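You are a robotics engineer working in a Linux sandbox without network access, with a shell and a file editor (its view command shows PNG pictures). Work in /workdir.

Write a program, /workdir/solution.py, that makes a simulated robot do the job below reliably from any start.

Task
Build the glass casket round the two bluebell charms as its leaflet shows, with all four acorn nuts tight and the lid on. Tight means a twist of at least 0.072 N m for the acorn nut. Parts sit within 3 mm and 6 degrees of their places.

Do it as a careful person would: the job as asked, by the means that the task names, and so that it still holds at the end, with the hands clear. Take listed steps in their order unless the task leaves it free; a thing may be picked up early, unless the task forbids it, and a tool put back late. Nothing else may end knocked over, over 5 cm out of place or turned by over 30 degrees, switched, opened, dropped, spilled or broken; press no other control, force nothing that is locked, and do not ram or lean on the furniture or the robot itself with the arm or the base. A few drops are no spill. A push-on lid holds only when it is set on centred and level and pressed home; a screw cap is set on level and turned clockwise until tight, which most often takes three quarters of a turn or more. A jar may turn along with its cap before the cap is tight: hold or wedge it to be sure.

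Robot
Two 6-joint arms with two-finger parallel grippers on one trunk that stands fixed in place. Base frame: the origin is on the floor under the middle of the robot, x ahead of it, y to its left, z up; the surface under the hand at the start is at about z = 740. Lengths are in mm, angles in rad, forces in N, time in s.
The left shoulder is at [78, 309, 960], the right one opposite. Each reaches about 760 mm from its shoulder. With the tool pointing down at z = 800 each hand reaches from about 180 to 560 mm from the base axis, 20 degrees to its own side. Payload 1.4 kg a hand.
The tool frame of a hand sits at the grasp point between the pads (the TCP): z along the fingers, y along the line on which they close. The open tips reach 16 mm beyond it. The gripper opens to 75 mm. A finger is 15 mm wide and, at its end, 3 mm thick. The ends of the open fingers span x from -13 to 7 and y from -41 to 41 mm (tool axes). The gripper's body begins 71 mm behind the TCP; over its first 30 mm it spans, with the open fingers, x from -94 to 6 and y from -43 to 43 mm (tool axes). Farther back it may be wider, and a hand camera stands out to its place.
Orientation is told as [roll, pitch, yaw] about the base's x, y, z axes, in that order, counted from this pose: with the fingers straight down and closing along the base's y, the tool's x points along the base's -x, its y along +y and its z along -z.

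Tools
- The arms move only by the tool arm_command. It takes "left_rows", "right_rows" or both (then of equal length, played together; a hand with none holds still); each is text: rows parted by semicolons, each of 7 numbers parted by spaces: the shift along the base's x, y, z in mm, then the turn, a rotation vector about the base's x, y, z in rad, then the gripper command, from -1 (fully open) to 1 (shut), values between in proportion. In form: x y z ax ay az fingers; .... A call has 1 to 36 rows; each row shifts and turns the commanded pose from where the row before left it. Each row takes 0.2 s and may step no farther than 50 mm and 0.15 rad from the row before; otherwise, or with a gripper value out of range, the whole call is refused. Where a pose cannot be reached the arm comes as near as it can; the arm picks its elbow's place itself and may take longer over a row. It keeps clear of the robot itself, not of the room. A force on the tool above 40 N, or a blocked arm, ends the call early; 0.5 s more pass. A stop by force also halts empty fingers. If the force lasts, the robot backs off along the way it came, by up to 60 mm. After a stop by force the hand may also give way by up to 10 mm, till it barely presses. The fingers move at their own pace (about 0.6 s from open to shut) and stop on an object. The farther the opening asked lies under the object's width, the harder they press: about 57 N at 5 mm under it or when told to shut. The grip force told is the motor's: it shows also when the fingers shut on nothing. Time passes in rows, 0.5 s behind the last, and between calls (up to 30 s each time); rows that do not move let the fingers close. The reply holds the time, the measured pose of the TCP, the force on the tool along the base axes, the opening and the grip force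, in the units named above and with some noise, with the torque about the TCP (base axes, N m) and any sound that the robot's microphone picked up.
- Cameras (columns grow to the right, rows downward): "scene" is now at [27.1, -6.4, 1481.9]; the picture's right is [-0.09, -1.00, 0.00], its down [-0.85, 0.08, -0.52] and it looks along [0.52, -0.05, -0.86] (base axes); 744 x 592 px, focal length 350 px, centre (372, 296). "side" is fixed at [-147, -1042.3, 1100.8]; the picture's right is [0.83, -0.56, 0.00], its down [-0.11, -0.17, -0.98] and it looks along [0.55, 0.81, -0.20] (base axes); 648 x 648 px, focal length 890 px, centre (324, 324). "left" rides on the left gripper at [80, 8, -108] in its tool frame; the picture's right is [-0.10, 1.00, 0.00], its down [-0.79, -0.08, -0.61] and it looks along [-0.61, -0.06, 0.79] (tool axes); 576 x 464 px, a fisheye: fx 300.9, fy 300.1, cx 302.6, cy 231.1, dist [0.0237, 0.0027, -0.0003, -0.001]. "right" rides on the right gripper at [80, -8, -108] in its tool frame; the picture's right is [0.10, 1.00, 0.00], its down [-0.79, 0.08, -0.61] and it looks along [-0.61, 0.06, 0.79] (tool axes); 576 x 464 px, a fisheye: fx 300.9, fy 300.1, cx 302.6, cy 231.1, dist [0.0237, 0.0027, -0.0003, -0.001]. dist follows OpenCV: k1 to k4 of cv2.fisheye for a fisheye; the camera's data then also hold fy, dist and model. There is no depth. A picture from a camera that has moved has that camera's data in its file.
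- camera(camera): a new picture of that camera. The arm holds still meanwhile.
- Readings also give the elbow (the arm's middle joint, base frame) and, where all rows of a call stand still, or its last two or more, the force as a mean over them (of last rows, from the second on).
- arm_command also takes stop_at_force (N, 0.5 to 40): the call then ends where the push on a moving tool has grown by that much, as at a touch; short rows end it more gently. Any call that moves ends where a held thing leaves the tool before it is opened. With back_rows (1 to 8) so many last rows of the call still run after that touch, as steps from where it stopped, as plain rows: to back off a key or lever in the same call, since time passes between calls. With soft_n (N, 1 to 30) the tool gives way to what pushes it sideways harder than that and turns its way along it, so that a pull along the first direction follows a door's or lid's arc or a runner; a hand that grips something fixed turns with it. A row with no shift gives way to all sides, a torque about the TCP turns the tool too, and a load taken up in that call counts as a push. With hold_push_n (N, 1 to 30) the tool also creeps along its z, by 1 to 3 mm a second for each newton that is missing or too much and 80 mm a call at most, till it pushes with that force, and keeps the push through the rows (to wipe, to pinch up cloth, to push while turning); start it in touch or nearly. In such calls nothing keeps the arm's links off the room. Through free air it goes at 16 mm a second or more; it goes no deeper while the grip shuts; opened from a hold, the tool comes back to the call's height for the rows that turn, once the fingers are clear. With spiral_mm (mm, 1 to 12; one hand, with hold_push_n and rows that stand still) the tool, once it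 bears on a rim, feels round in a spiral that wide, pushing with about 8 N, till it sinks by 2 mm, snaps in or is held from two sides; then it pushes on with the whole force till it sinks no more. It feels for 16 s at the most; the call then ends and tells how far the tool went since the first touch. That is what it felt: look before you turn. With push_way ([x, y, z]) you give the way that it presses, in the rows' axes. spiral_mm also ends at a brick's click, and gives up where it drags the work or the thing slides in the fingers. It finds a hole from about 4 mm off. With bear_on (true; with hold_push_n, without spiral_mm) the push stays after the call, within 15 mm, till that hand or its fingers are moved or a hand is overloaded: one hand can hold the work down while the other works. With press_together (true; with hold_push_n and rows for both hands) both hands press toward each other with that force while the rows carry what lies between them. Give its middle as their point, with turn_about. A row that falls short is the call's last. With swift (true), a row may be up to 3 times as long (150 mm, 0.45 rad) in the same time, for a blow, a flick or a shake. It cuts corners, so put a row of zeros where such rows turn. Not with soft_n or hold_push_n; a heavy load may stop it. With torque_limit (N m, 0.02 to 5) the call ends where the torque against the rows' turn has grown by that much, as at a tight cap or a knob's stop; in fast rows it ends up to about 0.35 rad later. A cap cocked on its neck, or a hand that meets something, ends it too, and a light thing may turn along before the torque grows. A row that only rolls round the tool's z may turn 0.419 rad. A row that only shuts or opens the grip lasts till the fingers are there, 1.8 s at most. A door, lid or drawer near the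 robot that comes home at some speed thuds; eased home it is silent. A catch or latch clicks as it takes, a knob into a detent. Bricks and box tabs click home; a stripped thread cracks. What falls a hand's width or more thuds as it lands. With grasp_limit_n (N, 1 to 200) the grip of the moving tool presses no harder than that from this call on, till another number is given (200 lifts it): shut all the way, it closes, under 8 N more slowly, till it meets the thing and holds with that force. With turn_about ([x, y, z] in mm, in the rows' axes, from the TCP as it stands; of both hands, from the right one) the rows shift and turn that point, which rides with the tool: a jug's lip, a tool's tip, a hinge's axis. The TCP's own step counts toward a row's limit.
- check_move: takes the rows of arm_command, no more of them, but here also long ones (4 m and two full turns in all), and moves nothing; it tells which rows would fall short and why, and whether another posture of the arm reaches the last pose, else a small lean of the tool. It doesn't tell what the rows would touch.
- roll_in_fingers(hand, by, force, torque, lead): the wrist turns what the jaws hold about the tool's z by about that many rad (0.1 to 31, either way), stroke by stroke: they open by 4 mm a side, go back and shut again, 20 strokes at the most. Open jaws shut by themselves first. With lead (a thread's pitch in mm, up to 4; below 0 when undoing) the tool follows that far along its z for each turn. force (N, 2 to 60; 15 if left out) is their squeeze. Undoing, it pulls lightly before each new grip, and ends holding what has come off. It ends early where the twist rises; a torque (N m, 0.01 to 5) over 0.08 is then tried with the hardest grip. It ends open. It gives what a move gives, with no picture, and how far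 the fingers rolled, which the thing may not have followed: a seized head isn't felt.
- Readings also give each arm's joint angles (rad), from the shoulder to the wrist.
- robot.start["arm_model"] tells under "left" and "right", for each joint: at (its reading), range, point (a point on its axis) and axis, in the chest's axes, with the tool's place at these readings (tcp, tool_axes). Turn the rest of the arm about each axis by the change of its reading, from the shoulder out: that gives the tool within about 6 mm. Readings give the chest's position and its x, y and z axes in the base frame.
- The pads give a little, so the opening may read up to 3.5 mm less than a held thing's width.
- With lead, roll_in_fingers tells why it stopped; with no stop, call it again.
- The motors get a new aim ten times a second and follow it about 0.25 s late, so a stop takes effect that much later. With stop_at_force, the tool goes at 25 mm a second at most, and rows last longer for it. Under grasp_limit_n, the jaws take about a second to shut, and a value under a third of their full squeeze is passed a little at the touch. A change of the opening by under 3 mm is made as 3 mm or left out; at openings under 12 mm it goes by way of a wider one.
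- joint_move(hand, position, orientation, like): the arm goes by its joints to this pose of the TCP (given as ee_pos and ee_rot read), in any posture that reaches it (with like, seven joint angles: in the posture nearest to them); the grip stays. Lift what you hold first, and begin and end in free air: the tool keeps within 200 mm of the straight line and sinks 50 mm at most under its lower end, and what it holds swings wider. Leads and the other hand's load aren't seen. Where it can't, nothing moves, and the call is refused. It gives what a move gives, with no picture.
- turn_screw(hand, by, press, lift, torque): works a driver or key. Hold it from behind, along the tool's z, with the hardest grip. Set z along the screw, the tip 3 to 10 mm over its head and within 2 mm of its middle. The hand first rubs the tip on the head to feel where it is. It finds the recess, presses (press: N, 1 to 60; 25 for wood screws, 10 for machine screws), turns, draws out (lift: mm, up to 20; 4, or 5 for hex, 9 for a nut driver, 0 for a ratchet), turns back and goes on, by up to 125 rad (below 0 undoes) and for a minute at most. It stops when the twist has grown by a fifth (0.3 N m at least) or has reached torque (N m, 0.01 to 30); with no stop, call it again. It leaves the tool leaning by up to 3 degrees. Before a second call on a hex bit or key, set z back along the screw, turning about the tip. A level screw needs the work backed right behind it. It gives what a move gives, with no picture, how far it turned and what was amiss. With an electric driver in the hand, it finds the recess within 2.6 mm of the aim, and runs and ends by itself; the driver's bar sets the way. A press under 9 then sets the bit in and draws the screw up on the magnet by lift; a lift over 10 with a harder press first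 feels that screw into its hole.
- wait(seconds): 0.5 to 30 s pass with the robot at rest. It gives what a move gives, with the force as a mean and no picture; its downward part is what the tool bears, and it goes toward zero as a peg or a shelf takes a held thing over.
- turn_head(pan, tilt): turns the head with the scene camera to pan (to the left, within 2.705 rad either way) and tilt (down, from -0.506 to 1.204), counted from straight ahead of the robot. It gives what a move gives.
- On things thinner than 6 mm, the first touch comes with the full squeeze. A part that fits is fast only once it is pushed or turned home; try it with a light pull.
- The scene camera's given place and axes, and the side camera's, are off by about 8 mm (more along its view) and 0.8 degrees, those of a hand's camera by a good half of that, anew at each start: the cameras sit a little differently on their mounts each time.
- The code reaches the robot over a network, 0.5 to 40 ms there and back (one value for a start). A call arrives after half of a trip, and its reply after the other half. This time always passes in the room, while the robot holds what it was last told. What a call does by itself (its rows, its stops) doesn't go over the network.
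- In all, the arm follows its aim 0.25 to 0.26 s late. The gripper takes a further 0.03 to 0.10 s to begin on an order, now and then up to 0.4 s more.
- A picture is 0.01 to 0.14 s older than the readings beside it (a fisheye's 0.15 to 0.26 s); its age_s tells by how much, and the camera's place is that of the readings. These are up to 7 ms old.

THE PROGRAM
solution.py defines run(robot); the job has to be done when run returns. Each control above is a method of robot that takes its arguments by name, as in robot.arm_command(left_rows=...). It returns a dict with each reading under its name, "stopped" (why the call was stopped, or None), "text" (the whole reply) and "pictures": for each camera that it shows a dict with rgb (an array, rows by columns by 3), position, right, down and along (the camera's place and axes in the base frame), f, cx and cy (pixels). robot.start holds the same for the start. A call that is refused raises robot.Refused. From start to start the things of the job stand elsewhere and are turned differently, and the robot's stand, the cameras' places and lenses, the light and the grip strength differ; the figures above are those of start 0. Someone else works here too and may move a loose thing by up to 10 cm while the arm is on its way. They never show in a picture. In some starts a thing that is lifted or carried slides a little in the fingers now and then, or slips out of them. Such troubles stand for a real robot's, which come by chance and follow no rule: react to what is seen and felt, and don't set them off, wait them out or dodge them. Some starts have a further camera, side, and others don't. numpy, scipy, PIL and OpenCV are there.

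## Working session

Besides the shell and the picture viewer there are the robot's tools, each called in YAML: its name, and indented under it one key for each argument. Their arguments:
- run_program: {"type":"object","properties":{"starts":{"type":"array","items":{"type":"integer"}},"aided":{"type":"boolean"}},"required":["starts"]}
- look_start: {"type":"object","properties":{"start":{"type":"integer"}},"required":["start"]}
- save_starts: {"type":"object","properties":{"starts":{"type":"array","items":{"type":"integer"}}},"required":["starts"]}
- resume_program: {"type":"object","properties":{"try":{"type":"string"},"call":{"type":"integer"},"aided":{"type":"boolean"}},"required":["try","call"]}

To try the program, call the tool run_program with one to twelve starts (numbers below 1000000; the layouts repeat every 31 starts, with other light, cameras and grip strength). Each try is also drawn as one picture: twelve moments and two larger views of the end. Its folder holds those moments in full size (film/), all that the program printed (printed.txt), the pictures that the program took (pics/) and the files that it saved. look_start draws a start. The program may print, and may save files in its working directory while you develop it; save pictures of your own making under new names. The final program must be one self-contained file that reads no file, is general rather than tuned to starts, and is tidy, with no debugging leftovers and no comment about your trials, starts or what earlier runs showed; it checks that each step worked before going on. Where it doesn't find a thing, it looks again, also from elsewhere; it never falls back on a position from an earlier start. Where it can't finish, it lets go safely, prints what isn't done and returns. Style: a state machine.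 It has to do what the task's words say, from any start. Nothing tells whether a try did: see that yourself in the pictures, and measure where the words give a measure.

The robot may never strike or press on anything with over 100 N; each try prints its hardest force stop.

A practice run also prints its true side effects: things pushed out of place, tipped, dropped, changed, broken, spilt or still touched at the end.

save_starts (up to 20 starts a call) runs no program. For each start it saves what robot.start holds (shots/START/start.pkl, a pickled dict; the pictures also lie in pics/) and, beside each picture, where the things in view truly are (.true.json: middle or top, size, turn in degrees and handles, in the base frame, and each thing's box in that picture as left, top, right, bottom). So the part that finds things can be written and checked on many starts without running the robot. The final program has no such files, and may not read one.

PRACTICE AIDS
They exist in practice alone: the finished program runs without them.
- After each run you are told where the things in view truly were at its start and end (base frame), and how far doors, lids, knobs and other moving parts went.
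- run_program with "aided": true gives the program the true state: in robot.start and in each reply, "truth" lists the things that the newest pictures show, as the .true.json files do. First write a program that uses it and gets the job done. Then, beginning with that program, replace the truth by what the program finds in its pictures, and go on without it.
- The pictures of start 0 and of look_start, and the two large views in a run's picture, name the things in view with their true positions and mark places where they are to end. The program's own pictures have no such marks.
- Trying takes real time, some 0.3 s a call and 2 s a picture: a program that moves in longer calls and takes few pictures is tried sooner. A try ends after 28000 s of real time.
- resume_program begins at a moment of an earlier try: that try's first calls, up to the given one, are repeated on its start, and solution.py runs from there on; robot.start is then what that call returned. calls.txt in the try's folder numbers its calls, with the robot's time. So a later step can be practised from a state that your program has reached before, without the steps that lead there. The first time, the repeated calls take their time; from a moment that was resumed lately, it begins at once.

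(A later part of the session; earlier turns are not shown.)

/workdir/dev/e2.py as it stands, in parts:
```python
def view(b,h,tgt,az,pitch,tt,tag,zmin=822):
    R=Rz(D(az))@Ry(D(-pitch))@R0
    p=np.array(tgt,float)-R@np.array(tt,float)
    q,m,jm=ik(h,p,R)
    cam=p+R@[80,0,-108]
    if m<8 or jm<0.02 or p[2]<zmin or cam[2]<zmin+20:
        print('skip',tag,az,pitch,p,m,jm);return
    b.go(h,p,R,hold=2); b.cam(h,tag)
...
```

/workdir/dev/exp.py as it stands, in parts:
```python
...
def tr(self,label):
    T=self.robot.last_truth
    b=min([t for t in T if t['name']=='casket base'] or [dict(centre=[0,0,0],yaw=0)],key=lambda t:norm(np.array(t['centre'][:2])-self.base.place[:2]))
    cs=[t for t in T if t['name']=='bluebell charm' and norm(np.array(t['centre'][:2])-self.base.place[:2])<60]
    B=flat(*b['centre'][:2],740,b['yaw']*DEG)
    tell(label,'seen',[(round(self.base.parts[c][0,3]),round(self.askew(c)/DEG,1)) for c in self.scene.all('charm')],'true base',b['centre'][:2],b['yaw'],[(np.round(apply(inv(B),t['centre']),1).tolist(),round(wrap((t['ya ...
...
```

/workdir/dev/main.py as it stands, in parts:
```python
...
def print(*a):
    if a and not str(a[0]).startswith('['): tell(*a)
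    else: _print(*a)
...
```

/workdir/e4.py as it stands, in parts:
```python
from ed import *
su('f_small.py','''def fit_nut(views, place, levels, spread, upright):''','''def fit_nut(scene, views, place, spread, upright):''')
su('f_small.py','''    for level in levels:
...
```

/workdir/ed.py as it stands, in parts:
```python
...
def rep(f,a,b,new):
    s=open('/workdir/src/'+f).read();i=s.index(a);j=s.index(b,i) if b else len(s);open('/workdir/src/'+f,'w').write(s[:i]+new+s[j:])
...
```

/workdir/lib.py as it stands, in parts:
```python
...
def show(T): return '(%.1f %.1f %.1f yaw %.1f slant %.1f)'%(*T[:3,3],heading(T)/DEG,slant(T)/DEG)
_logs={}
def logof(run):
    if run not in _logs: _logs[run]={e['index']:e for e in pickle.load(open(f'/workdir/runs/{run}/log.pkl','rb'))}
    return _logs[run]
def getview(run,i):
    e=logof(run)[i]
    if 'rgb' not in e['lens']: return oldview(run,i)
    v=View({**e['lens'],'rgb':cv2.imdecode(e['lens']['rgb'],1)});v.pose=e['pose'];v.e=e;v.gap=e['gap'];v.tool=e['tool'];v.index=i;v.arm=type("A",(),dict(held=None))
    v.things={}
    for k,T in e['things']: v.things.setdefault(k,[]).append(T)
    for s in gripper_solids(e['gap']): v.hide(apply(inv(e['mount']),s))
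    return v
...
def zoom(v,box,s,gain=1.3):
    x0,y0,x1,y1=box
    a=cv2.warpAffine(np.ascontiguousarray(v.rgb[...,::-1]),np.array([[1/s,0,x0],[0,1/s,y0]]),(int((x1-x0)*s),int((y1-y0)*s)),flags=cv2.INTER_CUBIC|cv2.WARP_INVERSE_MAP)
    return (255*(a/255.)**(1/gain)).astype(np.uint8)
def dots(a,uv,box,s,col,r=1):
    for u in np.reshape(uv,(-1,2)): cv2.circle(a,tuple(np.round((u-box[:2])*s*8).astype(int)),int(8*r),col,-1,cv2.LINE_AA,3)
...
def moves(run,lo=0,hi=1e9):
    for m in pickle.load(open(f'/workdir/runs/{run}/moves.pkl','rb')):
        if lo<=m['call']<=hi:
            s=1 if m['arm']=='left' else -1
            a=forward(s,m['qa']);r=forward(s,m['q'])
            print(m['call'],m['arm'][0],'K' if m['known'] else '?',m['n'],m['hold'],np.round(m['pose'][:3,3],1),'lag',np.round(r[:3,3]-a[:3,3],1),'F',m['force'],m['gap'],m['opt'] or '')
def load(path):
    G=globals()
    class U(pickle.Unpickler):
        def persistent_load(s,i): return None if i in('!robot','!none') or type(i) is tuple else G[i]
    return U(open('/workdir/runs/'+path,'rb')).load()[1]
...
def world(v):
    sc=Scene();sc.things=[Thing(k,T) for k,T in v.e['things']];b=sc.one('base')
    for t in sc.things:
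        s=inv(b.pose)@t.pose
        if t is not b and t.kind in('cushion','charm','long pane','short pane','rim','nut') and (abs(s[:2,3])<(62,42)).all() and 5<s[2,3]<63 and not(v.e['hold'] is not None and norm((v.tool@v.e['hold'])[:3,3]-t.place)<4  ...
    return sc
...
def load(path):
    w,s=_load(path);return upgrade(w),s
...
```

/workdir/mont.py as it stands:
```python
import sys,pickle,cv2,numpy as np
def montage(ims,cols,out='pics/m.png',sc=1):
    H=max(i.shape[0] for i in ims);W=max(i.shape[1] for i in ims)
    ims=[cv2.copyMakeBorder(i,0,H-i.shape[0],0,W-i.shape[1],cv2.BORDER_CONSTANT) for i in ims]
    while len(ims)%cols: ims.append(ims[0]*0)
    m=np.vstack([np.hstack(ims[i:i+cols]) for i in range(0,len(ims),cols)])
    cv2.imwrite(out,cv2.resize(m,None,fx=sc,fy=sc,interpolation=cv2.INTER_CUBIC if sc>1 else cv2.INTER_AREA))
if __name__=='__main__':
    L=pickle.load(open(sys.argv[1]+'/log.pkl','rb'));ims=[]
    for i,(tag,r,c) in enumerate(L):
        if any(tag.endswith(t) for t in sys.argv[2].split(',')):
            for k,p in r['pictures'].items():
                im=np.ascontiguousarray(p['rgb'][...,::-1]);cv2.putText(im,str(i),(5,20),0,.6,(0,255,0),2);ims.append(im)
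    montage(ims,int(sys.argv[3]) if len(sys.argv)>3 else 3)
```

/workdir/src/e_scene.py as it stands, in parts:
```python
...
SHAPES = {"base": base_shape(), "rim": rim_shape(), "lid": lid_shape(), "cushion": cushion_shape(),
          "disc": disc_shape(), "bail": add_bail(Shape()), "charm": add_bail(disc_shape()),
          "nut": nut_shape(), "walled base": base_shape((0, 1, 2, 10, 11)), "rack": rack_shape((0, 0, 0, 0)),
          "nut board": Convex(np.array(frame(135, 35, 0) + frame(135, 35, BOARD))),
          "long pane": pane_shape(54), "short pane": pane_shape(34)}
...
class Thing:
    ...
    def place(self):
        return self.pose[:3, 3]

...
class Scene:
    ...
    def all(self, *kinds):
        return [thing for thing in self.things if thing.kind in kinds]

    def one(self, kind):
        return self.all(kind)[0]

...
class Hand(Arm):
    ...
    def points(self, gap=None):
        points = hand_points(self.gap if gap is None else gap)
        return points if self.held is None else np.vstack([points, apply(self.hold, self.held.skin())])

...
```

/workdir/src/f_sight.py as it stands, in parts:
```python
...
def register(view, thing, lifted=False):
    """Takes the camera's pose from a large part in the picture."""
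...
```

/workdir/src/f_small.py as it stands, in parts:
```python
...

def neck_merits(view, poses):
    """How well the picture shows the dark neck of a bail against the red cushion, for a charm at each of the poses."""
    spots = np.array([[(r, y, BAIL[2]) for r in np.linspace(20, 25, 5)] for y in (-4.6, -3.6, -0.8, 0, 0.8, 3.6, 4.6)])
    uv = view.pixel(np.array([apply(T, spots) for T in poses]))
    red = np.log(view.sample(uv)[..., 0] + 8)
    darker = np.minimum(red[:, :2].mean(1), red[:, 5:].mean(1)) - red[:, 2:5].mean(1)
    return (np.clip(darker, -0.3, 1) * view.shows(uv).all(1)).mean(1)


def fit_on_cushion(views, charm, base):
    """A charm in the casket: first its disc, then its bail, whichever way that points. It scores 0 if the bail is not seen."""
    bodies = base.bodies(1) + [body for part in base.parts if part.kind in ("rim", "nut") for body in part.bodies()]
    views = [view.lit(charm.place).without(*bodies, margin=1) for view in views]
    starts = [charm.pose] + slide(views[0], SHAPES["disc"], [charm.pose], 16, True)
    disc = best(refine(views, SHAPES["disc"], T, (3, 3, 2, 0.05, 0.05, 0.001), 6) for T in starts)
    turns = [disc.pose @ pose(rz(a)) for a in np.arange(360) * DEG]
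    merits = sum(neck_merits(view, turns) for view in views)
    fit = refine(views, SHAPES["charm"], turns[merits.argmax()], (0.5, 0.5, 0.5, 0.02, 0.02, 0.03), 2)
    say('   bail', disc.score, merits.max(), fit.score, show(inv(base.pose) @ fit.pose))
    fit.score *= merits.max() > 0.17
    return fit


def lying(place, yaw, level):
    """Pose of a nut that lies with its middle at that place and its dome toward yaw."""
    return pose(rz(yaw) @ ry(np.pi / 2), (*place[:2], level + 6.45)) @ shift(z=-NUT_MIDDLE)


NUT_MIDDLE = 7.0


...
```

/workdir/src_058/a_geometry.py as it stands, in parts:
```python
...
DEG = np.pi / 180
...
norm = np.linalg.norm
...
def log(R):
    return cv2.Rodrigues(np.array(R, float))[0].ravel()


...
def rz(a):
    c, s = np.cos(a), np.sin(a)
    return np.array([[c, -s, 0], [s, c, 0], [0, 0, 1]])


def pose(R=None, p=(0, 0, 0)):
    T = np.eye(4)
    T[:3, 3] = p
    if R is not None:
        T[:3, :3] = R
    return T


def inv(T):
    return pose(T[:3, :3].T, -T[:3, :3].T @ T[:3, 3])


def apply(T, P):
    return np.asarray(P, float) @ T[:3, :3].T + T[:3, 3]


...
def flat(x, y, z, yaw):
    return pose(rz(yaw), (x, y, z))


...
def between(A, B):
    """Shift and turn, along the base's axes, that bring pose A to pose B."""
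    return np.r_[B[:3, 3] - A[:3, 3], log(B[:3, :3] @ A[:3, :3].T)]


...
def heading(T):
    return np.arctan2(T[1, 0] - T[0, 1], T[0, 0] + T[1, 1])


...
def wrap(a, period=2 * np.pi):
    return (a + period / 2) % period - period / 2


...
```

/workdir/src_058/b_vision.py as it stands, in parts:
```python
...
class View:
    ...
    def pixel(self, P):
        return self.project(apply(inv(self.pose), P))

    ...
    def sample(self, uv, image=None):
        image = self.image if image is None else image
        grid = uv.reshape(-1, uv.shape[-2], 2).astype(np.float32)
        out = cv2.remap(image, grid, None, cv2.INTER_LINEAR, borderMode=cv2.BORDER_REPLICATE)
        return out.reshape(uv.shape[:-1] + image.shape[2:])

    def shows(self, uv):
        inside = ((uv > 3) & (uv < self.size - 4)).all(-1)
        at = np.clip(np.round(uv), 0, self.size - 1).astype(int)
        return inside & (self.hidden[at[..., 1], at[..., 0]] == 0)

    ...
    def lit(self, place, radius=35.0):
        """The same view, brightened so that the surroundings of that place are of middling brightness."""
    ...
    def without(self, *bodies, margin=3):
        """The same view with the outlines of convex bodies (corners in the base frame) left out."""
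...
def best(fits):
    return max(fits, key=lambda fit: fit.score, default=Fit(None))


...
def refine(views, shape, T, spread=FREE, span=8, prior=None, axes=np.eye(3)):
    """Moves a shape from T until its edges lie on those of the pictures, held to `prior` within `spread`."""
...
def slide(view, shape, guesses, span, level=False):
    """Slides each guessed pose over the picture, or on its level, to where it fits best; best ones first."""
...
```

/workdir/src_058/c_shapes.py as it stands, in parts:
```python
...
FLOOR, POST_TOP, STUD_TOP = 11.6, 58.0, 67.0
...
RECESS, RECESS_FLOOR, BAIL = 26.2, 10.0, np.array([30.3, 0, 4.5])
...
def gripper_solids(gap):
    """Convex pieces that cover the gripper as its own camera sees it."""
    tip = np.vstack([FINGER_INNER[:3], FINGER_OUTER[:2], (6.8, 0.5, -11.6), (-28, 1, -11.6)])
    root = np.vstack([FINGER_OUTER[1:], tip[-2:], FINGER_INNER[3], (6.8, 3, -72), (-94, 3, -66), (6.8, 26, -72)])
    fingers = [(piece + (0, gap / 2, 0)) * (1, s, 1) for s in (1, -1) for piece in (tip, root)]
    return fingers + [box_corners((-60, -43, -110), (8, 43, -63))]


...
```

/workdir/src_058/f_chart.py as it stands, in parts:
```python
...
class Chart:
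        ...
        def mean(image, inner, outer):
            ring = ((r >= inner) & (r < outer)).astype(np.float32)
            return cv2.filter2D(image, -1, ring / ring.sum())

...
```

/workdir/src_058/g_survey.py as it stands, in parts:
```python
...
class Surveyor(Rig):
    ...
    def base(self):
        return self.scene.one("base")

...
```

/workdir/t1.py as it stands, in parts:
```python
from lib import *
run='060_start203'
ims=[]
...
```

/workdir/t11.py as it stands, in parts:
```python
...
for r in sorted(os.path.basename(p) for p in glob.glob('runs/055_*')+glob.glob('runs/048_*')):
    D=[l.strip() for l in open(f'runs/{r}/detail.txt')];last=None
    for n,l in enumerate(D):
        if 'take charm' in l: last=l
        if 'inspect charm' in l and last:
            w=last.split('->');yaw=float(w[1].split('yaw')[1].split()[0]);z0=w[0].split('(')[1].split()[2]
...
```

```bash
cd /workdir && export OMP_NUM_THREADS=1 && cat > t2.py <<'EOF'
from lib import *
import lib
def necks(view,poses):
    spots=np.array([[(r,y,BAIL[2]) for r in np.linspace(20,25,5)] for y in(-4.6,-3.6,-.8,0,.8,3.6,4.6)])
    uv=view.pixel(np.array([apply(T,spots) for T in poses]))
    c=np.log(view.sample(uv)+8);ok=view.shows(uv).all(1);out=[]
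    for f in (c[...,0],c[...,0]-c[...,1],c[...,0]-.5*c[...,1],c[...,0]-.75*c[...,1],(c[...,0]+c[...,2])/2-c[...,1]):
        d=np.minimum(f[:,:2].mean(1),f[:,5:].mean(1))-f[:,2:5].mean(1)
        out.append((np.clip(d,-.3,1)*ok).mean(1))
    return np.array(out)
def test(label,vs,b,ch,ty,seated=False):
    bodies=b.bodies(1)+[body for part in b.parts if part.kind in('rim','nut') for body in part.bodies()]
    ws=[v.lit(ch.place).without(*bodies,margin=1) for v in vs]
    if seated:
        s=b.parts[ch];T=b.pose@flat(s[0,3],s[1,3],FLOOR+RECESS_FLOOR,heading(s))
        f=refine(ws,SHAPES['disc'],T,(2,2,.3,.005,.005,.001),6)
    else: f=best(refine(ws,SHAPES['disc'],T,(3,3,2,.05,.05,.001),6) for T in [ch.pose]+slide(ws[0],SHAPES['disc'],[ch.pose],16,True))
    turns=np.arange(-180,180)*DEG;P=[f.pose@pose(rz(a)) for a in turns]
    M=sum(necks(w,P) for w in ws);row=[];txt=''
    for t in M:
        k=t.argmax();far=abs(wrap(turns-turns[k]))>.3
        e=wrap(heading(inv(b.pose)@P[k])-ty*DEG,np.pi)/DEG;row.append((e,t[k],t[far].max()));txt+=' | %5.1f %.2f %.2f'%row[-1]
    if seated or max(abs(r[0]) for r in row)>2.6: print(label,txt,show(inv(b.pose)@f.pose))
    return row
rows=[]
r='060_start203'
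for ii in((643,645,648),(1840,1842,1844),(1846,1848,1850),(1870,1872,1874)):
    vs=[getview(r,i) for i in ii];sc=world(vs[-1]);b=sc.one('base')
    for v in vs: register(v,b)
    for ch in sc.all('charm'): test(ii[-1],vs,b,ch,90,True)
for r in sys.argv[1:]:
    L=logof(r);idx=sorted(L)
    for l in open(f'runs/{r}/detail.txt'):
        if 'inspect charm' not in l: continue
        c=int(l[1:l.index(']')]);ii=[i for i in idx if i<=c][-2:]
        vs=[getview(r,i) for i in ii];sc=world(vs[-1]);b=sc.one('base')
        tr=L[ii[-1]]['truth'];tb=[t for t in tr if t['name']=='casket base']
        if not tb: continue
        B=flat(*tb[0]['centre'][:2],740,tb[0]['yaw']*DEG);B=min([B,B@pose(rz(np.pi))],key=lambda A:abs(between(A,b.pose)[5]))
        try:
            for v in vs: register(v,b)
        except Lost: continue
        for ch,s in b.parts.items():
            if ch.kind!='charm': continue
            tc=[t for t in tr if t['name']=='bluebell charm' and norm((apply(inv(B),t['centre'])-apply(s,(0,0,0)))[:2])<16]
            if not tc or tc[0]['tilt']>3: continue
            rows.append(test('%s %d'%(r[-3:],c),vs,b,ch,wrap(tc[0]['yaw']*DEG+np.pi/2-heading(B))/DEG))
    lib._logs.clear()
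R=np.array(rows);print(len(R));print('rms',np.sqrt(np.median(R[...,0]**2,0)),np.percentile(abs(R[...,0]),90,0));print('min',np.percentile(R[...,1],[0,10,50],0));print('rival',np.percentile(R[...,2],[50,90,100],0));print('margin',np.percentile(R[...,1]-R[...,2],[0,10,50],0))
EOF
grep -n "def world" -A16 lib.py; time python3 t2.py $(ls runs | grep ^055)
```

```text
71:def world(v):
72-    sc=Scene();sc.things=[Thing(k,T) for k,T in v.e['things']];b=sc.one('base')
73-    for t in sc.things:
74-        s=inv(b.pose)@t.pose
75-        if t is not b and t.kind in('cushion','charm','long pane','short pane','rim','nut') and (abs(s[:2,3])<(62,42)).all() and 5<s[2,3]<63 and not(v.e['hold'] is not None and norm((v.tool@v.e['hold'])[:3,3]-t.place)<4 and v.gap<60): b.parts[t]=s
76-    return sc
77-def heldthing(v,sc): return min(sc.things,key=lambda t:norm((v.tool@v.e['hold'])[:3,3]-t.place))
78-def isheld(v,sc):
79-    if v.e['hold'] is None or v.gap>62: return None
80-    h=heldthing(v,sc);return h if norm((v.tool@v.e['hold'])[:3,3]-h.place)<.01 else None
81-def upgrade(w):
82-    old=w.__dict__.pop('seated',[])
83-    for t in w.scene.things:
84-        t.__dict__.setdefault('seated',t in old);t.__dict__.setdefault('failures',[]);t.__dict__.setdefault('drags',0);t.__dict__.setdefault('doubtful',False)
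85-    w.__dict__.setdefault('comebacks',0);w.__dict__.setdefault('bad_sites',[]);w.__dict__.setdefault('usual_cost',4)
86-    if not w.scene.all('guard'): w.scene.add('guard',np.eye(4))
87-    w.__dict__.setdefault('squarings',0);[t.__dict__.setdefault('hemmed_in',False) for t in w.scene.things];w.__dict__.setdefault('uncoverings',0);w.__dict__.setdefault('forgotten',[]);w.__dict__.setdefault('vain_searches',0)
648  |   0.8 1.78 0.03 |   1.8 0.46 0.07 |   1.8 1.13 0.01 |   1.8 0.80 0.04 |   1.8 0.78 0.05 (27.3 -0.4 21.6 yaw -90.2 slant 0.1)
648  | -20.6 0.09 -0.01 |  -0.6 0.92 0.05 |  -1.6 0.46 0.04 |  -1.6 0.79 0.05 |  -0.6 1.02 0.04 (-25.8 -0.3 21.4 yaw -91.6 slant 0.1)
1844  |   0.3 1.90 0.07 |   1.3 0.64 0.06 |   1.3 1.31 0.02 |   1.3 0.99 0.04 |   1.3 1.00 0.04 (26.5 -0.8 21.8 yaw -88.7 slant 0.0)
1844  | -11.6 0.14 0.06 |  -0.6 1.13 0.04 |  -1.6 0.57 0.04 |  -1.6 0.98 0.07 |  -0.6 1.27 0.03 (-26.5 0.2 21.8 yaw -91.6 slant 0.1)
1850  |   1.2 2.58 0.03 |   2.2 0.47 0.07 |   1.2 1.60 0.03 |   1.2 1.07 0.05 |   2.2 1.02 0.05 (26.9 -0.3 21.6 yaw -88.8 slant 0.1)
1850  | -11.6 0.35 0.08 |   0.4 1.21 0.04 |  -3.6 0.51 0.05 |  -0.6 1.05 0.05 |   0.4 1.34 0.04 (-26.2 0.2 21.5 yaw -91.6 slant 0.1)
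1874  |   0.3 2.35 0.04 |   1.3 0.52 0.07 |   1.3 1.49 0.03 |   1.3 1.03 0.05 |   1.3 0.97 0.05 (25.7 -0.8 21.8 yaw -88.7 slant 0.2)
1874  | -21.0 0.05 0.04 |  -3.0 1.13 0.04 |  -5.0 0.44 0.06 |  -4.0 0.96 0.07 |  -3.0 1.25 0.03 (-26.4 0.0 21.4 yaw -104.0 slant 0.1)
198 414  |  -3.0 0.54 0.04 |  -0.0 0.52 0.02 |  -2.0 0.51 0.03 |  -1.0 0.52 0.03 |  -0.0 0.61 0.02 (25.6 0.3 21.8 yaw -90.0 slant 2.0)
203 319  |   3.4 0.41 0.11 |  -0.6 0.55 0.03 |   1.4 0.41 0.03 |   0.4 0.45 0.02 |  -0.6 0.60 0.03 (-25.9 -0.7 22.0 yaw -91.6 slant 1.0)
43
rms [1.   0.55 0.11 0.14 0.66] [2.   1.01 1.53 1.   1.34]
min [[0.26 0.08 0.17 0.13 0.18]
 [0.43 0.25 0.51 0.42 0.46]
 [0.56 0.61 0.62 0.65 0.77]]
rival [[0.03 0.03 0.02 0.02 0.03]
 [0.07 0.04 0.03 0.03 0.04]
 [0.11 0.07 0.04 0.04 0.05]]
margin [[0.24 0.04 0.14 0.09 0.16]
 [0.38 0.22 0.48 0.4  0.44]
 [0.52 0.6  0.6  0.62 0.73]]
real	0m33.226s
user	0m32.326s
sys	0m0.844s
```

```bash
cd /workdir && export OMP_NUM_THREADS=1 && cat > t3.py <<'EOF'
from lib import *
r='060_start203'
moves(r,1851,1870)
for i in (648,1844,1850,1854,1870,1872,1874):
    print(i,[(t['name'][:8],t['centre'],t['yaw']) for t in logof(r)[i]['truth'] if t['name'] in('bluebell charm','casket base') and t['centre'][0]<420 and abs(t['centre'][1])<80])
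ims=[]
for i in (1850,1870,1872,1874,1852,1854):
    v=getview(r,i);sc=world(v);b=sc.one('base');B=b.pose
    if i not in(1852,1854): register(v,b)
    uv=v.pixel(apply(B,[(x,y,z) for x in(-60,60) for y in(-40,40) for z in(20,62)]))
    c=v.pixel(apply(B,(0,-10,25)));h=100+60*(i in(1852,1854))
    box=np.array([c[0]-h,c[1]-h*.8,c[0]+h,c[1]+h*.8]);s=300/h
    a=zoom(v,box,s)
    for x in (26.2,-26.2):
        T=B@flat(x,0,FLOOR+10,-np.pi/2)
        dots(a,v.pixel(apply(T,[(22,0,BAIL[2]),(30.3,0,BAIL[2])]+[(17*np.cos(u),17*np.sin(u),7.75) for u in np.arange(12)*np.pi/6])),box,s,(0,255,0),1.5)
    cv2.putText(a,str(i),(5,22),0,.7,(0,0,255),2);ims.append(a)
    print(i,show(inv(B)@v.pose))
montage(ims,3)
EOF
python3 t3.py; sed -n 78,96p src/c_shapes.py
```

```text
1851 l K 21 2 [351.1 -16.5 845. ] lag [ 1.  -1.1  2.7] F [ 1.2 -0.6 -0.1] 21.1 
1853 l K 2 1 [349.3 -16.  825. ] lag [ 1.  -0.6  3. ] F [-0.8  0.7  0.5] 21.1 
1855 l K 1 1 [348.3 -15.8 823.4] lag [0.3 0.5 1.3] F [-2.4  0.9  0.5] 21.1 
1856 l K 1 1 [349.5 -17.1 824.1] lag [ 0.  -0.3  0.6] F [ 0.7 -0.8 -0.4] 21.1 
1857 l K 6 1 [348.9 -16.6 812.6] lag [1.  0.3 2.5] F [ 0.2 -0.3  0.1] 21.1 
1858 l K 1 1 [348.  -17.3 811. ] lag [1.4 0.8 2.6] F [-1.1  0.8  1. ] 21.1 
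1859 l K 6 1 [345.7 -19.3 797.3] lag [1.1 0.3 3. ] F [ 4.4 -3.7 -1.1] 21.1 
1860 l K 2 1 [346.2 -20.1 787. ] lag [ 2.6 -0.3  4. ] F [ 3.  -1.7  0.4] 21.1 
1861 l K 1 1 [344.3 -19.3 785.5] lag [ 2.  -0.   2.5] F [ 0.5 -0.2  0.2] 21.1 
1862 l K 1 1 [344.2 -19.5 785. ] lag [2.  0.4 4.5] F [2.  0.4 3.2] 20.9 
1863 l K 1 1 [344.1 -19.5 784.9] lag [1.8 0.4 6.9] F [0.4 0.  3.1] 20.9 
1864 l K 1 1 [344.1 -19.6 784.6] lag [1.9 0.3 9.1] F [0.4 1.  3.4] 20.9 
1865 l K 2 0 [343.7 -18.9 785.3] lag [0.3 0.7 1.5] F [-0.4  0.3 -0.1] 21.1 
1866 l K 8 0 [345.7 -19.6 804.3] lag [-0.6 -0.2 -5.1] F [-0.5  0.4 -0.7] 21.1 
1867 l K 10 0 [350.3 -15.2 846.5] lag [-1.5  0.1 -4.2] F [ 0.4 -1.  -1. ] 21.1 
1869 l K 18 2 [344.3  -1.8 846.2] lag [ 0.3  1.2 -2.7] F [-0.1  0.3 -0.3] 74.9 
648 [('casket b', [368.0, 10.0, 773.0], -90.0), ('bluebell', [359.0, -17.0, 767.0], 90.0), ('bluebell', [359.0, 37.0, 767.0], 89.0)]
1844 [('casket b', [366.0, 11.0, 773.0], -91.0), ('bluebell', [356.0, -16.0, 767.0], 89.0), ('bluebell', [359.0, 37.0, 767.0], 87.0)]
1850 [('casket b', [366.0, 11.0, 773.0], -91.0), ('bluebell', [356.0, -16.0, 767.0], 89.0), ('bluebell', [359.0, 37.0, 767.0], 87.0)]
1854 [('casket b', [366.0, 11.0, 773.0], -91.0), ('bluebell', [356.0, -16.0, 767.0], 89.0), ('bluebell', [359.0, 37.0, 767.0], 87.0)]
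1870 [('casket b', [366.0, 11.0, 773.0], -91.0), ('bluebell', [356.0, -16.0, 767.0], 89.0), ('bluebell', [359.0, 37.0, 767.0], 87.0)]
1872 [('casket b', [366.0, 11.0, 773.0], -91.0), ('bluebell', [356.0, -16.0, 767.0], 89.0), ('bluebell', [359.0, 37.0, 767.0], 87.0)]
1874 [('casket b', [366.0, 11.0, 773.0], -91.0), ('bluebell', [356.0, -16.0, 767.0], 89.0), ('bluebell', [359.0, 37.0, 767.0], 87.0)]
1850 (-56.2 14.2 201.9 yaw 63.3 slant 141.0)
1870 (-69.0 2.8 211.0 yaw 73.4 slant 141.4)
1872 (-56.8 17.0 197.8 yaw 56.0 slant 142.9)
1874 (-66.4 11.9 199.8 yaw 64.6 slant 140.0)
1852 (10.0 -87.8 218.6 yaw 160.2 slant 146.8)
1854 (9.6 -89.1 199.1 yaw 160.1 slant 147.2)
    return shape


def nut_shape():
    shape = Convex(turned(NUT_PROFILE))
    shape.box((-6, -6, -1), (6, 6, 17))
    return shape


def add_bail(shape):
    """A charm's bail points along x."""
    shape.circle((BAIL[0], 0, BAIL[2]), 4.9, 12, 2.3)
    shape.rod((19, 0, BAIL[2]), (25, 0, BAIL[2]), 2, 4)
    shape.box((-12, -12, 0), (16.5, 12, 7.5))
    return shape


def add_pane(shape, half, y=0.0, z=0.0, covered=0.0):
    top, frame = z + PANE_HEIGHT, 3.3
```

View /workdir/pics/m.png

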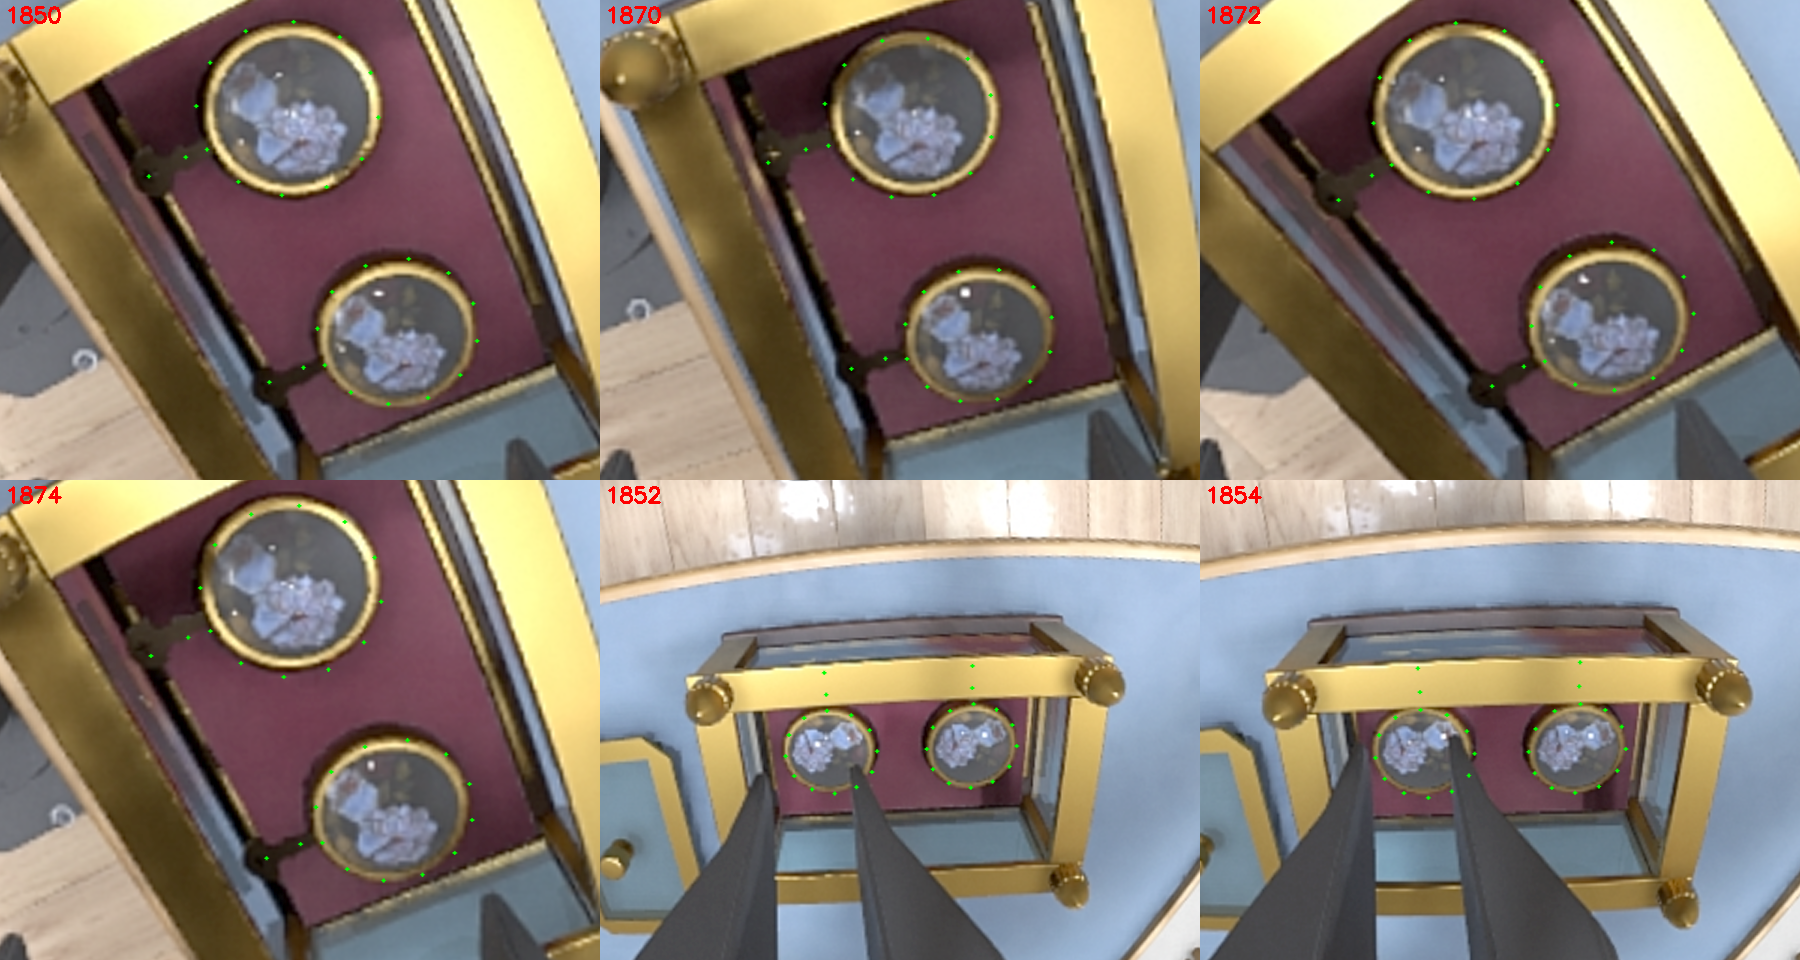

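```bash
cd /workdir && export OMP_NUM_THREADS=1 && grep -n "TIP_CORNERS\|def gripper_solids" -A1 src/*.py | head -30; grep -n "def gripper_solids" -A14 src/*.py; cat > t4.py <<'EOF'
from lib import *
r='060_start203'
v=getview(r,1854);B=v.things['base'][0]
for m in pickle.load(open(f'/workdir/runs/{r}/moves.pkl','rb')):
    if 1859<=m['call']<=1864:
        T=inv(B)@m['pose']
        print(m['call'],show(T))
        for s in(1,-1):
            print('   ',[np.round(apply(T,p),1).tolist() for p in ((6.8,s*10.5,16.5),(-4.3,s*10.5,16.5),(6.8,s*(10.5+11.2),-20),(-17,s*10.5,2),(-35,s*21.5,-18))])
a=zoom(v,np.array([130,150,420,400]),3.5)
for s in gripper_solids(v.gap): dots(a,v.pixel(apply(v.tool,s)),np.array([130,150,420,400]),3.5,(0,255,0),2)
cv2.imwrite('pics/m.png',a)
EOF
python3 t4.py
```

```text
src/c_shapes.py:147:def gripper_solids(gap):
src/c_shapes.py-148-    """Convex pieces that cover the gripper as its own camera sees it."""
--
src/g_handling.py:5:TIP_CORNERS = np.array([(6.7, 0, 16.8), (-4.2, 0, 16.2)])
src/g_handling.py-6-TILTS = np.arange(-35, 46, 5) * DEG
--
src/g_handling.py:21:        T[2, 3] += max(floor - apply(T, TIP_CORNERS)[:, 2].min(), 0)
src/g_handling.py-22-        self.pose, self.tilt, self.width, self.opening, self.force, self.cost = T, tilt, width, opening, force, cost
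src/g_handling.py:23:        self.feels = apply(T, TIP_CORNERS)[:, 2].min() < 0.01 and floor == 0
src/g_handling.py-24-
--
src/g_handling.py:94:        grip.pose[0, 3] -= apply(grip.pose, TIP_CORNERS)[:, 0].min() + NUT_MIDDLE - 0.6 if grip.pointing > 0.2 else 2
src/g_handling.py-95-    grip.pose = inv(lying((0, 0), 0, 0)) @ grip.pose
--
src/i_reach.py:106:                                          for points, gap in ((BULK_POINTS, 7), (TIP_CORNERS, -1.1))):
src/i_reach.py-107-                    starts.append((total, grip, start, outward + turn, margin))
--
src/j_square.py:12:    return shift(*(seat[0, 3] - way * PINCH_REACH * turn, way * PINCH_REACH, FLOOR + 13.7) - T[:3, :3] @ TIP_CORNERS[0]) @ T
src/j_square.py-13-
src/c_shapes.py:147:def gripper_solids(gap):
src/c_shapes.py-148-    """Convex pieces that cover the gripper as its own camera sees it."""
src/c_shapes.py-149-    tip = np.vstack([FINGER_INNER[:3], FINGER_OUTER[:2], (6.8, 0.5, -11.6), (-28, 1, -11.6)])
src/c_shapes.py-150-    root = np.vstack([FINGER_OUTER[1:], tip[-2:], FINGER_INNER[3], (6.8, 3, -72), (-94, 3, -66), (6.8, 26, -72)])
src/c_shapes.py-151-    fingers = [(piece + (0, gap / 2, 0)) * (1, s, 1) for s in (1, -1) for piece in (tip, root)]
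src/c_shapes.py-152-    return fingers + [box_corners((-60, -43, -110), (8, 43, -63))]
src/c_shapes.py-153-
src/c_shapes.py-154-
src/c_shapes.py-155-def gripper_points():
src/c_shapes.py-156-    """Points on one finger (shut, at y > 0) and on the rest of the hand, for keeping clear of things."""
src/c_shapes.py-157-    finger = []
src/c_shapes.py-158-    for z in (16, 13, 10, 6, 2, -3, -8, -14, -20, -27, -34, -42, -50, -58, -66):
src/c_shapes.py-159-        rear = np.interp(-z, (-16, -2, 34, 50, 62), (-4.5, -17, -50, -72, -94))
src/c_shapes.py-160-        thick = np.interp(-z, (-16, 12, 30, 50, 64), (2.8, 7.7, 15.4, 23.6, 26))
src/c_shapes.py-161-        xs = np.linspace(rear, 6.8, int((6.8 - rear) / 6) + 2)
1859 (28.7 -21.9 57.5 yaw 157.3 slant 172.8)
    [[19.3, -30.4, 41.1], [19.4, -19.4, 39.9], [5.6, -26.6, 76.5], [18.4, -5.2, 53.0], [6.2, 14.7, 70.2]]
    [[40.3, -30.4, 42.5], [40.3, -19.3, 41.4], [48.9, -26.5, 79.5], [39.4, -5.2, 54.5], [49.1, 14.8, 73.2]]
1860 (29.5 -21.3 47.1 yaw 161.1 slant 172.8)
    [[20.2, -29.8, 30.7], [20.3, -18.8, 29.6], [6.4, -26.1, 66.1], [19.3, -4.7, 42.6], [6.9, 15.3, 59.8]]
    [[41.2, -29.8, 32.2], [41.2, -18.7, 31.1], [49.7, -26.0, 69.3], [40.2, -4.6, 44.2], [49.8, 15.4, 63.0]]
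1861 (28.7 -23.2 45.7 yaw 153.9 slant 172.9)
    [[19.3, -31.8, 29.4], [19.3, -20.8, 28.2], [5.7, -28.1, 64.9], [18.3, -6.6, 41.2], [6.0, 13.3, 58.5]]
    [[40.3, -31.6, 30.7], [40.2, -20.6, 29.6], [49.0, -27.7, 67.7], [39.3, -6.4, 42.6], [48.9, 13.7, 61.3]]
1862 (28.9 -23.3 45.2 yaw 154.7 slant 172.9)
    [[19.5, -31.9, 28.8], [19.5, -20.9, 27.7], [5.9, -28.2, 64.3], [18.5, -6.7, 40.7], [6.1, 13.1, 57.9]]
    [[40.5, -31.7, 30.2], [40.4, -20.6, 29.1], [49.2, -27.7, 67.2], [39.4, -6.5, 42.1], [49.0, 13.6, 60.8]]
1863 (28.9 -23.5 45.1 yaw 154.7 slant 172.9)
    [[19.5, -32.1, 28.7], [19.5, -21.1, 27.6], [5.9, -28.4, 64.2], [18.5, -6.9, 40.6], [6.1, 12.9, 57.8]]
    [[40.5, -31.9, 30.1], [40.4, -20.8, 29.0], [49.2, -27.9, 67.1], [39.4, -6.7, 42.0], [49.0, 13.4, 60.7]]
1864 (29.0 -23.5 44.8 yaw 154.7 slant 172.9)
    [[19.6, -32.1, 28.4], [19.6, -21.1, 27.3], [6.0, -28.4, 63.9], [18.6, -6.9, 40.3], [6.2, 12.9, 57.5]]
    [[40.6, -31.9, 29.8], [40.5, -20.8, 28.7], [49.3, -27.9, 66.8], [39.5, -6.7, 41.7], [49.1, 13.4, 60.4]]
```

View /workdir/pics/m.png

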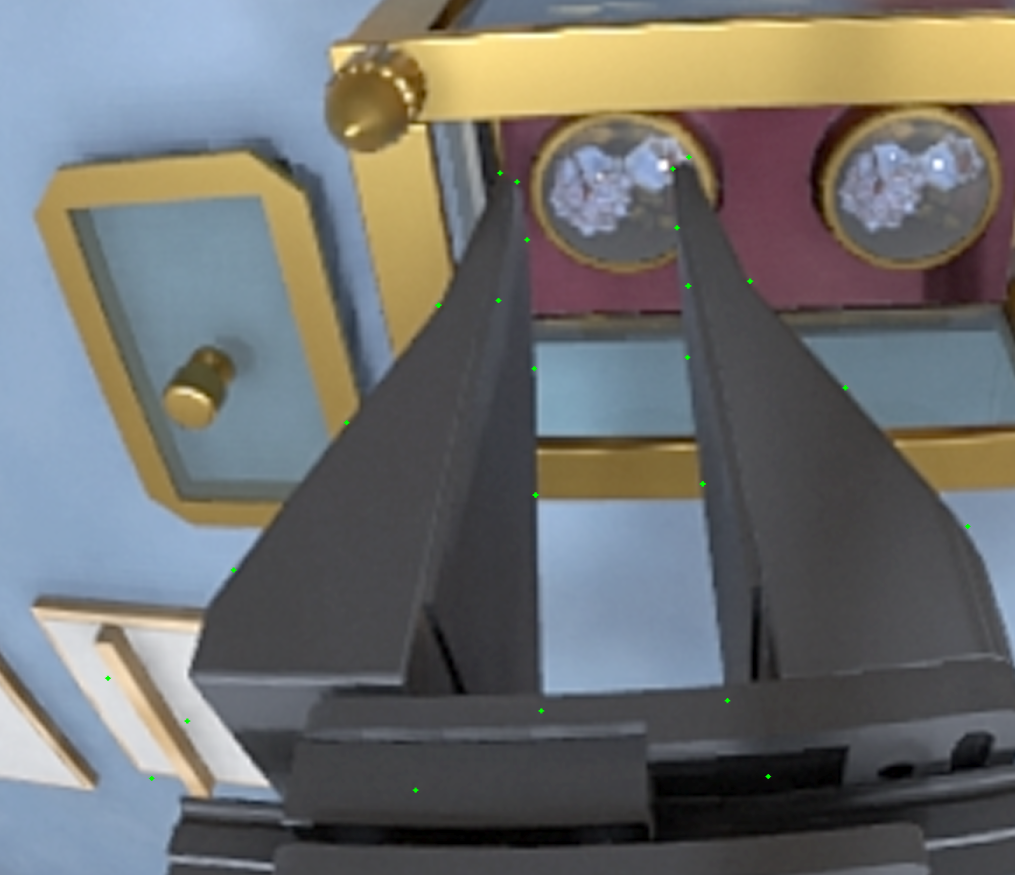

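```bash
cd /workdir && export OMP_NUM_THREADS=1 && cat > e1.py <<'EOF'
from ed import *
rep('f_small.py','def neck_merits(','def lying(','''def neck_merits(view, poses):
    """How well the picture shows the dark neck of a bail against the red cushion, for a charm at each of the poses."""
    spots = np.array([[(r, y, BAIL[2]) for r in np.linspace(20, 25, 5)] for y in (-4.6, -3.6, -0.8, 0, 0.8, 3.6, 4.6)])
    uv = view.pixel(np.array([apply(T, spots) for T in poses]))
    red = np.log(view.sample(uv) + 8) @ (1, -0.75, 0)
    duller = np.minimum(red[:, :2].mean(1), red[:, 5:].mean(1)) - red[:, 2:5].mean(1)
    return (np.clip(duller, -0.3, 1) * view.shows(uv).all(1)).mean(1)


def fit_on_cushion(views, charm, base, level=False):
    """A charm in the casket: first its disc, then its bail, whichever way that points. It scores 0 if the bail is not seen."""
    bodies = base.bodies(1) + [body for part in base.parts if part.kind in ("rim", "nut") for body in part.bodies()]
    views = [view.lit(charm.place).without(*bodies, margin=1) for view in views]
    if level:
        starts, spread = [flat(*charm.place[:2], base.place[2] + FLOOR + RECESS_FLOOR, 0)], (2, 2, 0.3, 0.005, 0.005, 0.001)
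    else:
        starts, spread = [charm.pose] + slide(views[0], SHAPES["disc"], [charm.pose], 16, True), (3, 3, 2, 0.05, 0.05, 0.001)
    fit = best(refine(views, SHAPES["disc"], T, spread, 6) for T in starts)
    turns, merits = [pose(rz(a)) for a in np.arange(0, 360, 0.5) * DEG], 0
    for view in views:
        own = refine([view], SHAPES["disc"], fit.pose, (1.5, 1.5, 0.01, 0.001, 0.001, 0.001), 3)
        merits += neck_merits(view, (fit.pose if own.score < 0.18 else own.pose) @ turns)
    merits = gaussian_filter1d(merits, 3, mode="wrap")
    fit.pose = fit.pose @ turns[merits.argmax()]
    say('   bail', fit.score, merits.max(), show(inv(base.pose) @ fit.pose))
    fit.score *= merits.max() > 0.1
    return fit


''')
EOF
cat ed.py; grep -n "^import\|^from" src/a_geometry.py; grep -n "^def refine" -A34 src/b_vision.py
```

```text
import re
def rep(f,a,b,new):
    s=open('/workdir/src/'+f).read();i=s.index(a);j=s.index(b,i) if b else len(s);open('/workdir/src/'+f,'w').write(s[:i]+new+s[j:])
def su(f,a,b):
    s=open('/workdir/src/'+f).read();assert s.count(a)==1,(f,a,s.count(a));open('/workdir/src/'+f,'w').write(s.replace(a,b))
5:import contextlib
6:import copy
7:import itertools
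9:import cv2
10:import numpy as np
11:from scipy.ndimage import map_coordinates
12:from scipy.spatial import cKDTree
243:def refine(views, shape, T, spread=FREE, span=8, prior=None, axes=np.eye(3)):
244-    """Moves a shape from T until its edges lie on those of the pictures, held to `prior` within `spread`."""
245-    prior, axes = T if prior is None else prior, np.kron(np.eye(2), axes)
246-    stiffness = axes @ np.diag(1 / np.square(spread)) @ axes.T
247-    steps = np.diag([0.01] * 3 + [1e-4] * 3)
248-    for reach, sigma in ((8, 6), (6, 4), (4, 3), (3, 2), (2, 1.5), (2, 1), (2, 1)):
249-        if reach > span:
250-            continue
251-        matches = []
252-        for view in views:
253-            points, uv, along, normal = edge_pixels(view, shape, T)
254-            if len(points) >= 12:
255-                offset, strength = nearest_edges(view, uv, along, normal, reach, sigma)
256-                matches.append((view, points, uv + offset[:, None] * normal, normal, strength, offset))
257-        if not matches:
258-            return Fit(T)
259-        strength, offset = (np.concatenate([match[i] for match in matches]) for i in (4, 5))
260-        for _ in range(2):
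261-            trials = [T] + [moved(T, step) for step in steps]
262-            miss = np.hstack([((view.pixel(np.array([apply(A, points) for A in trials])) - target) * normal).sum(2)
263-                              for view, points, target, normal, _, _ in matches])
264-            J = (miss[1:] - miss[0]).T / steps.diagonal()
265-            weight = strength / (1 + (miss[0] / (0.4 * sigma)) ** 2) / (0.5 * sigma) ** 2
266-            information = J.T @ (J * weight[:, None])
267-            pull = J.T @ (weight * miss[0]) + stiffness @ between(prior, T)
268-            T = moved(T, -np.linalg.solve(information + stiffness, pull))
269-    return Fit(T, (strength * np.exp(-0.5 * (offset / 0.6) ** 2)).mean(), len(offset), information)
270-
271-
272-def edge_maps(view):
273-    """Edge strength of the picture for eight directions of the normal."""
274-    if view.maps is None:
275-        gx, gy = (cv2.Sobel(view.image, cv2.CV_32F, *d, scale=1 / 8) for d in ((1, 0), (0, 1)))
276-        xx, xy, yy = (gx * gx).sum(2), (gx * gy).sum(2), (gy * gy).sum(2)
277-        across = [np.sqrt(abs(xx * np.cos(a) ** 2 + xy * np.sin(2 * a) + yy * np.sin(a) ** 2))
```

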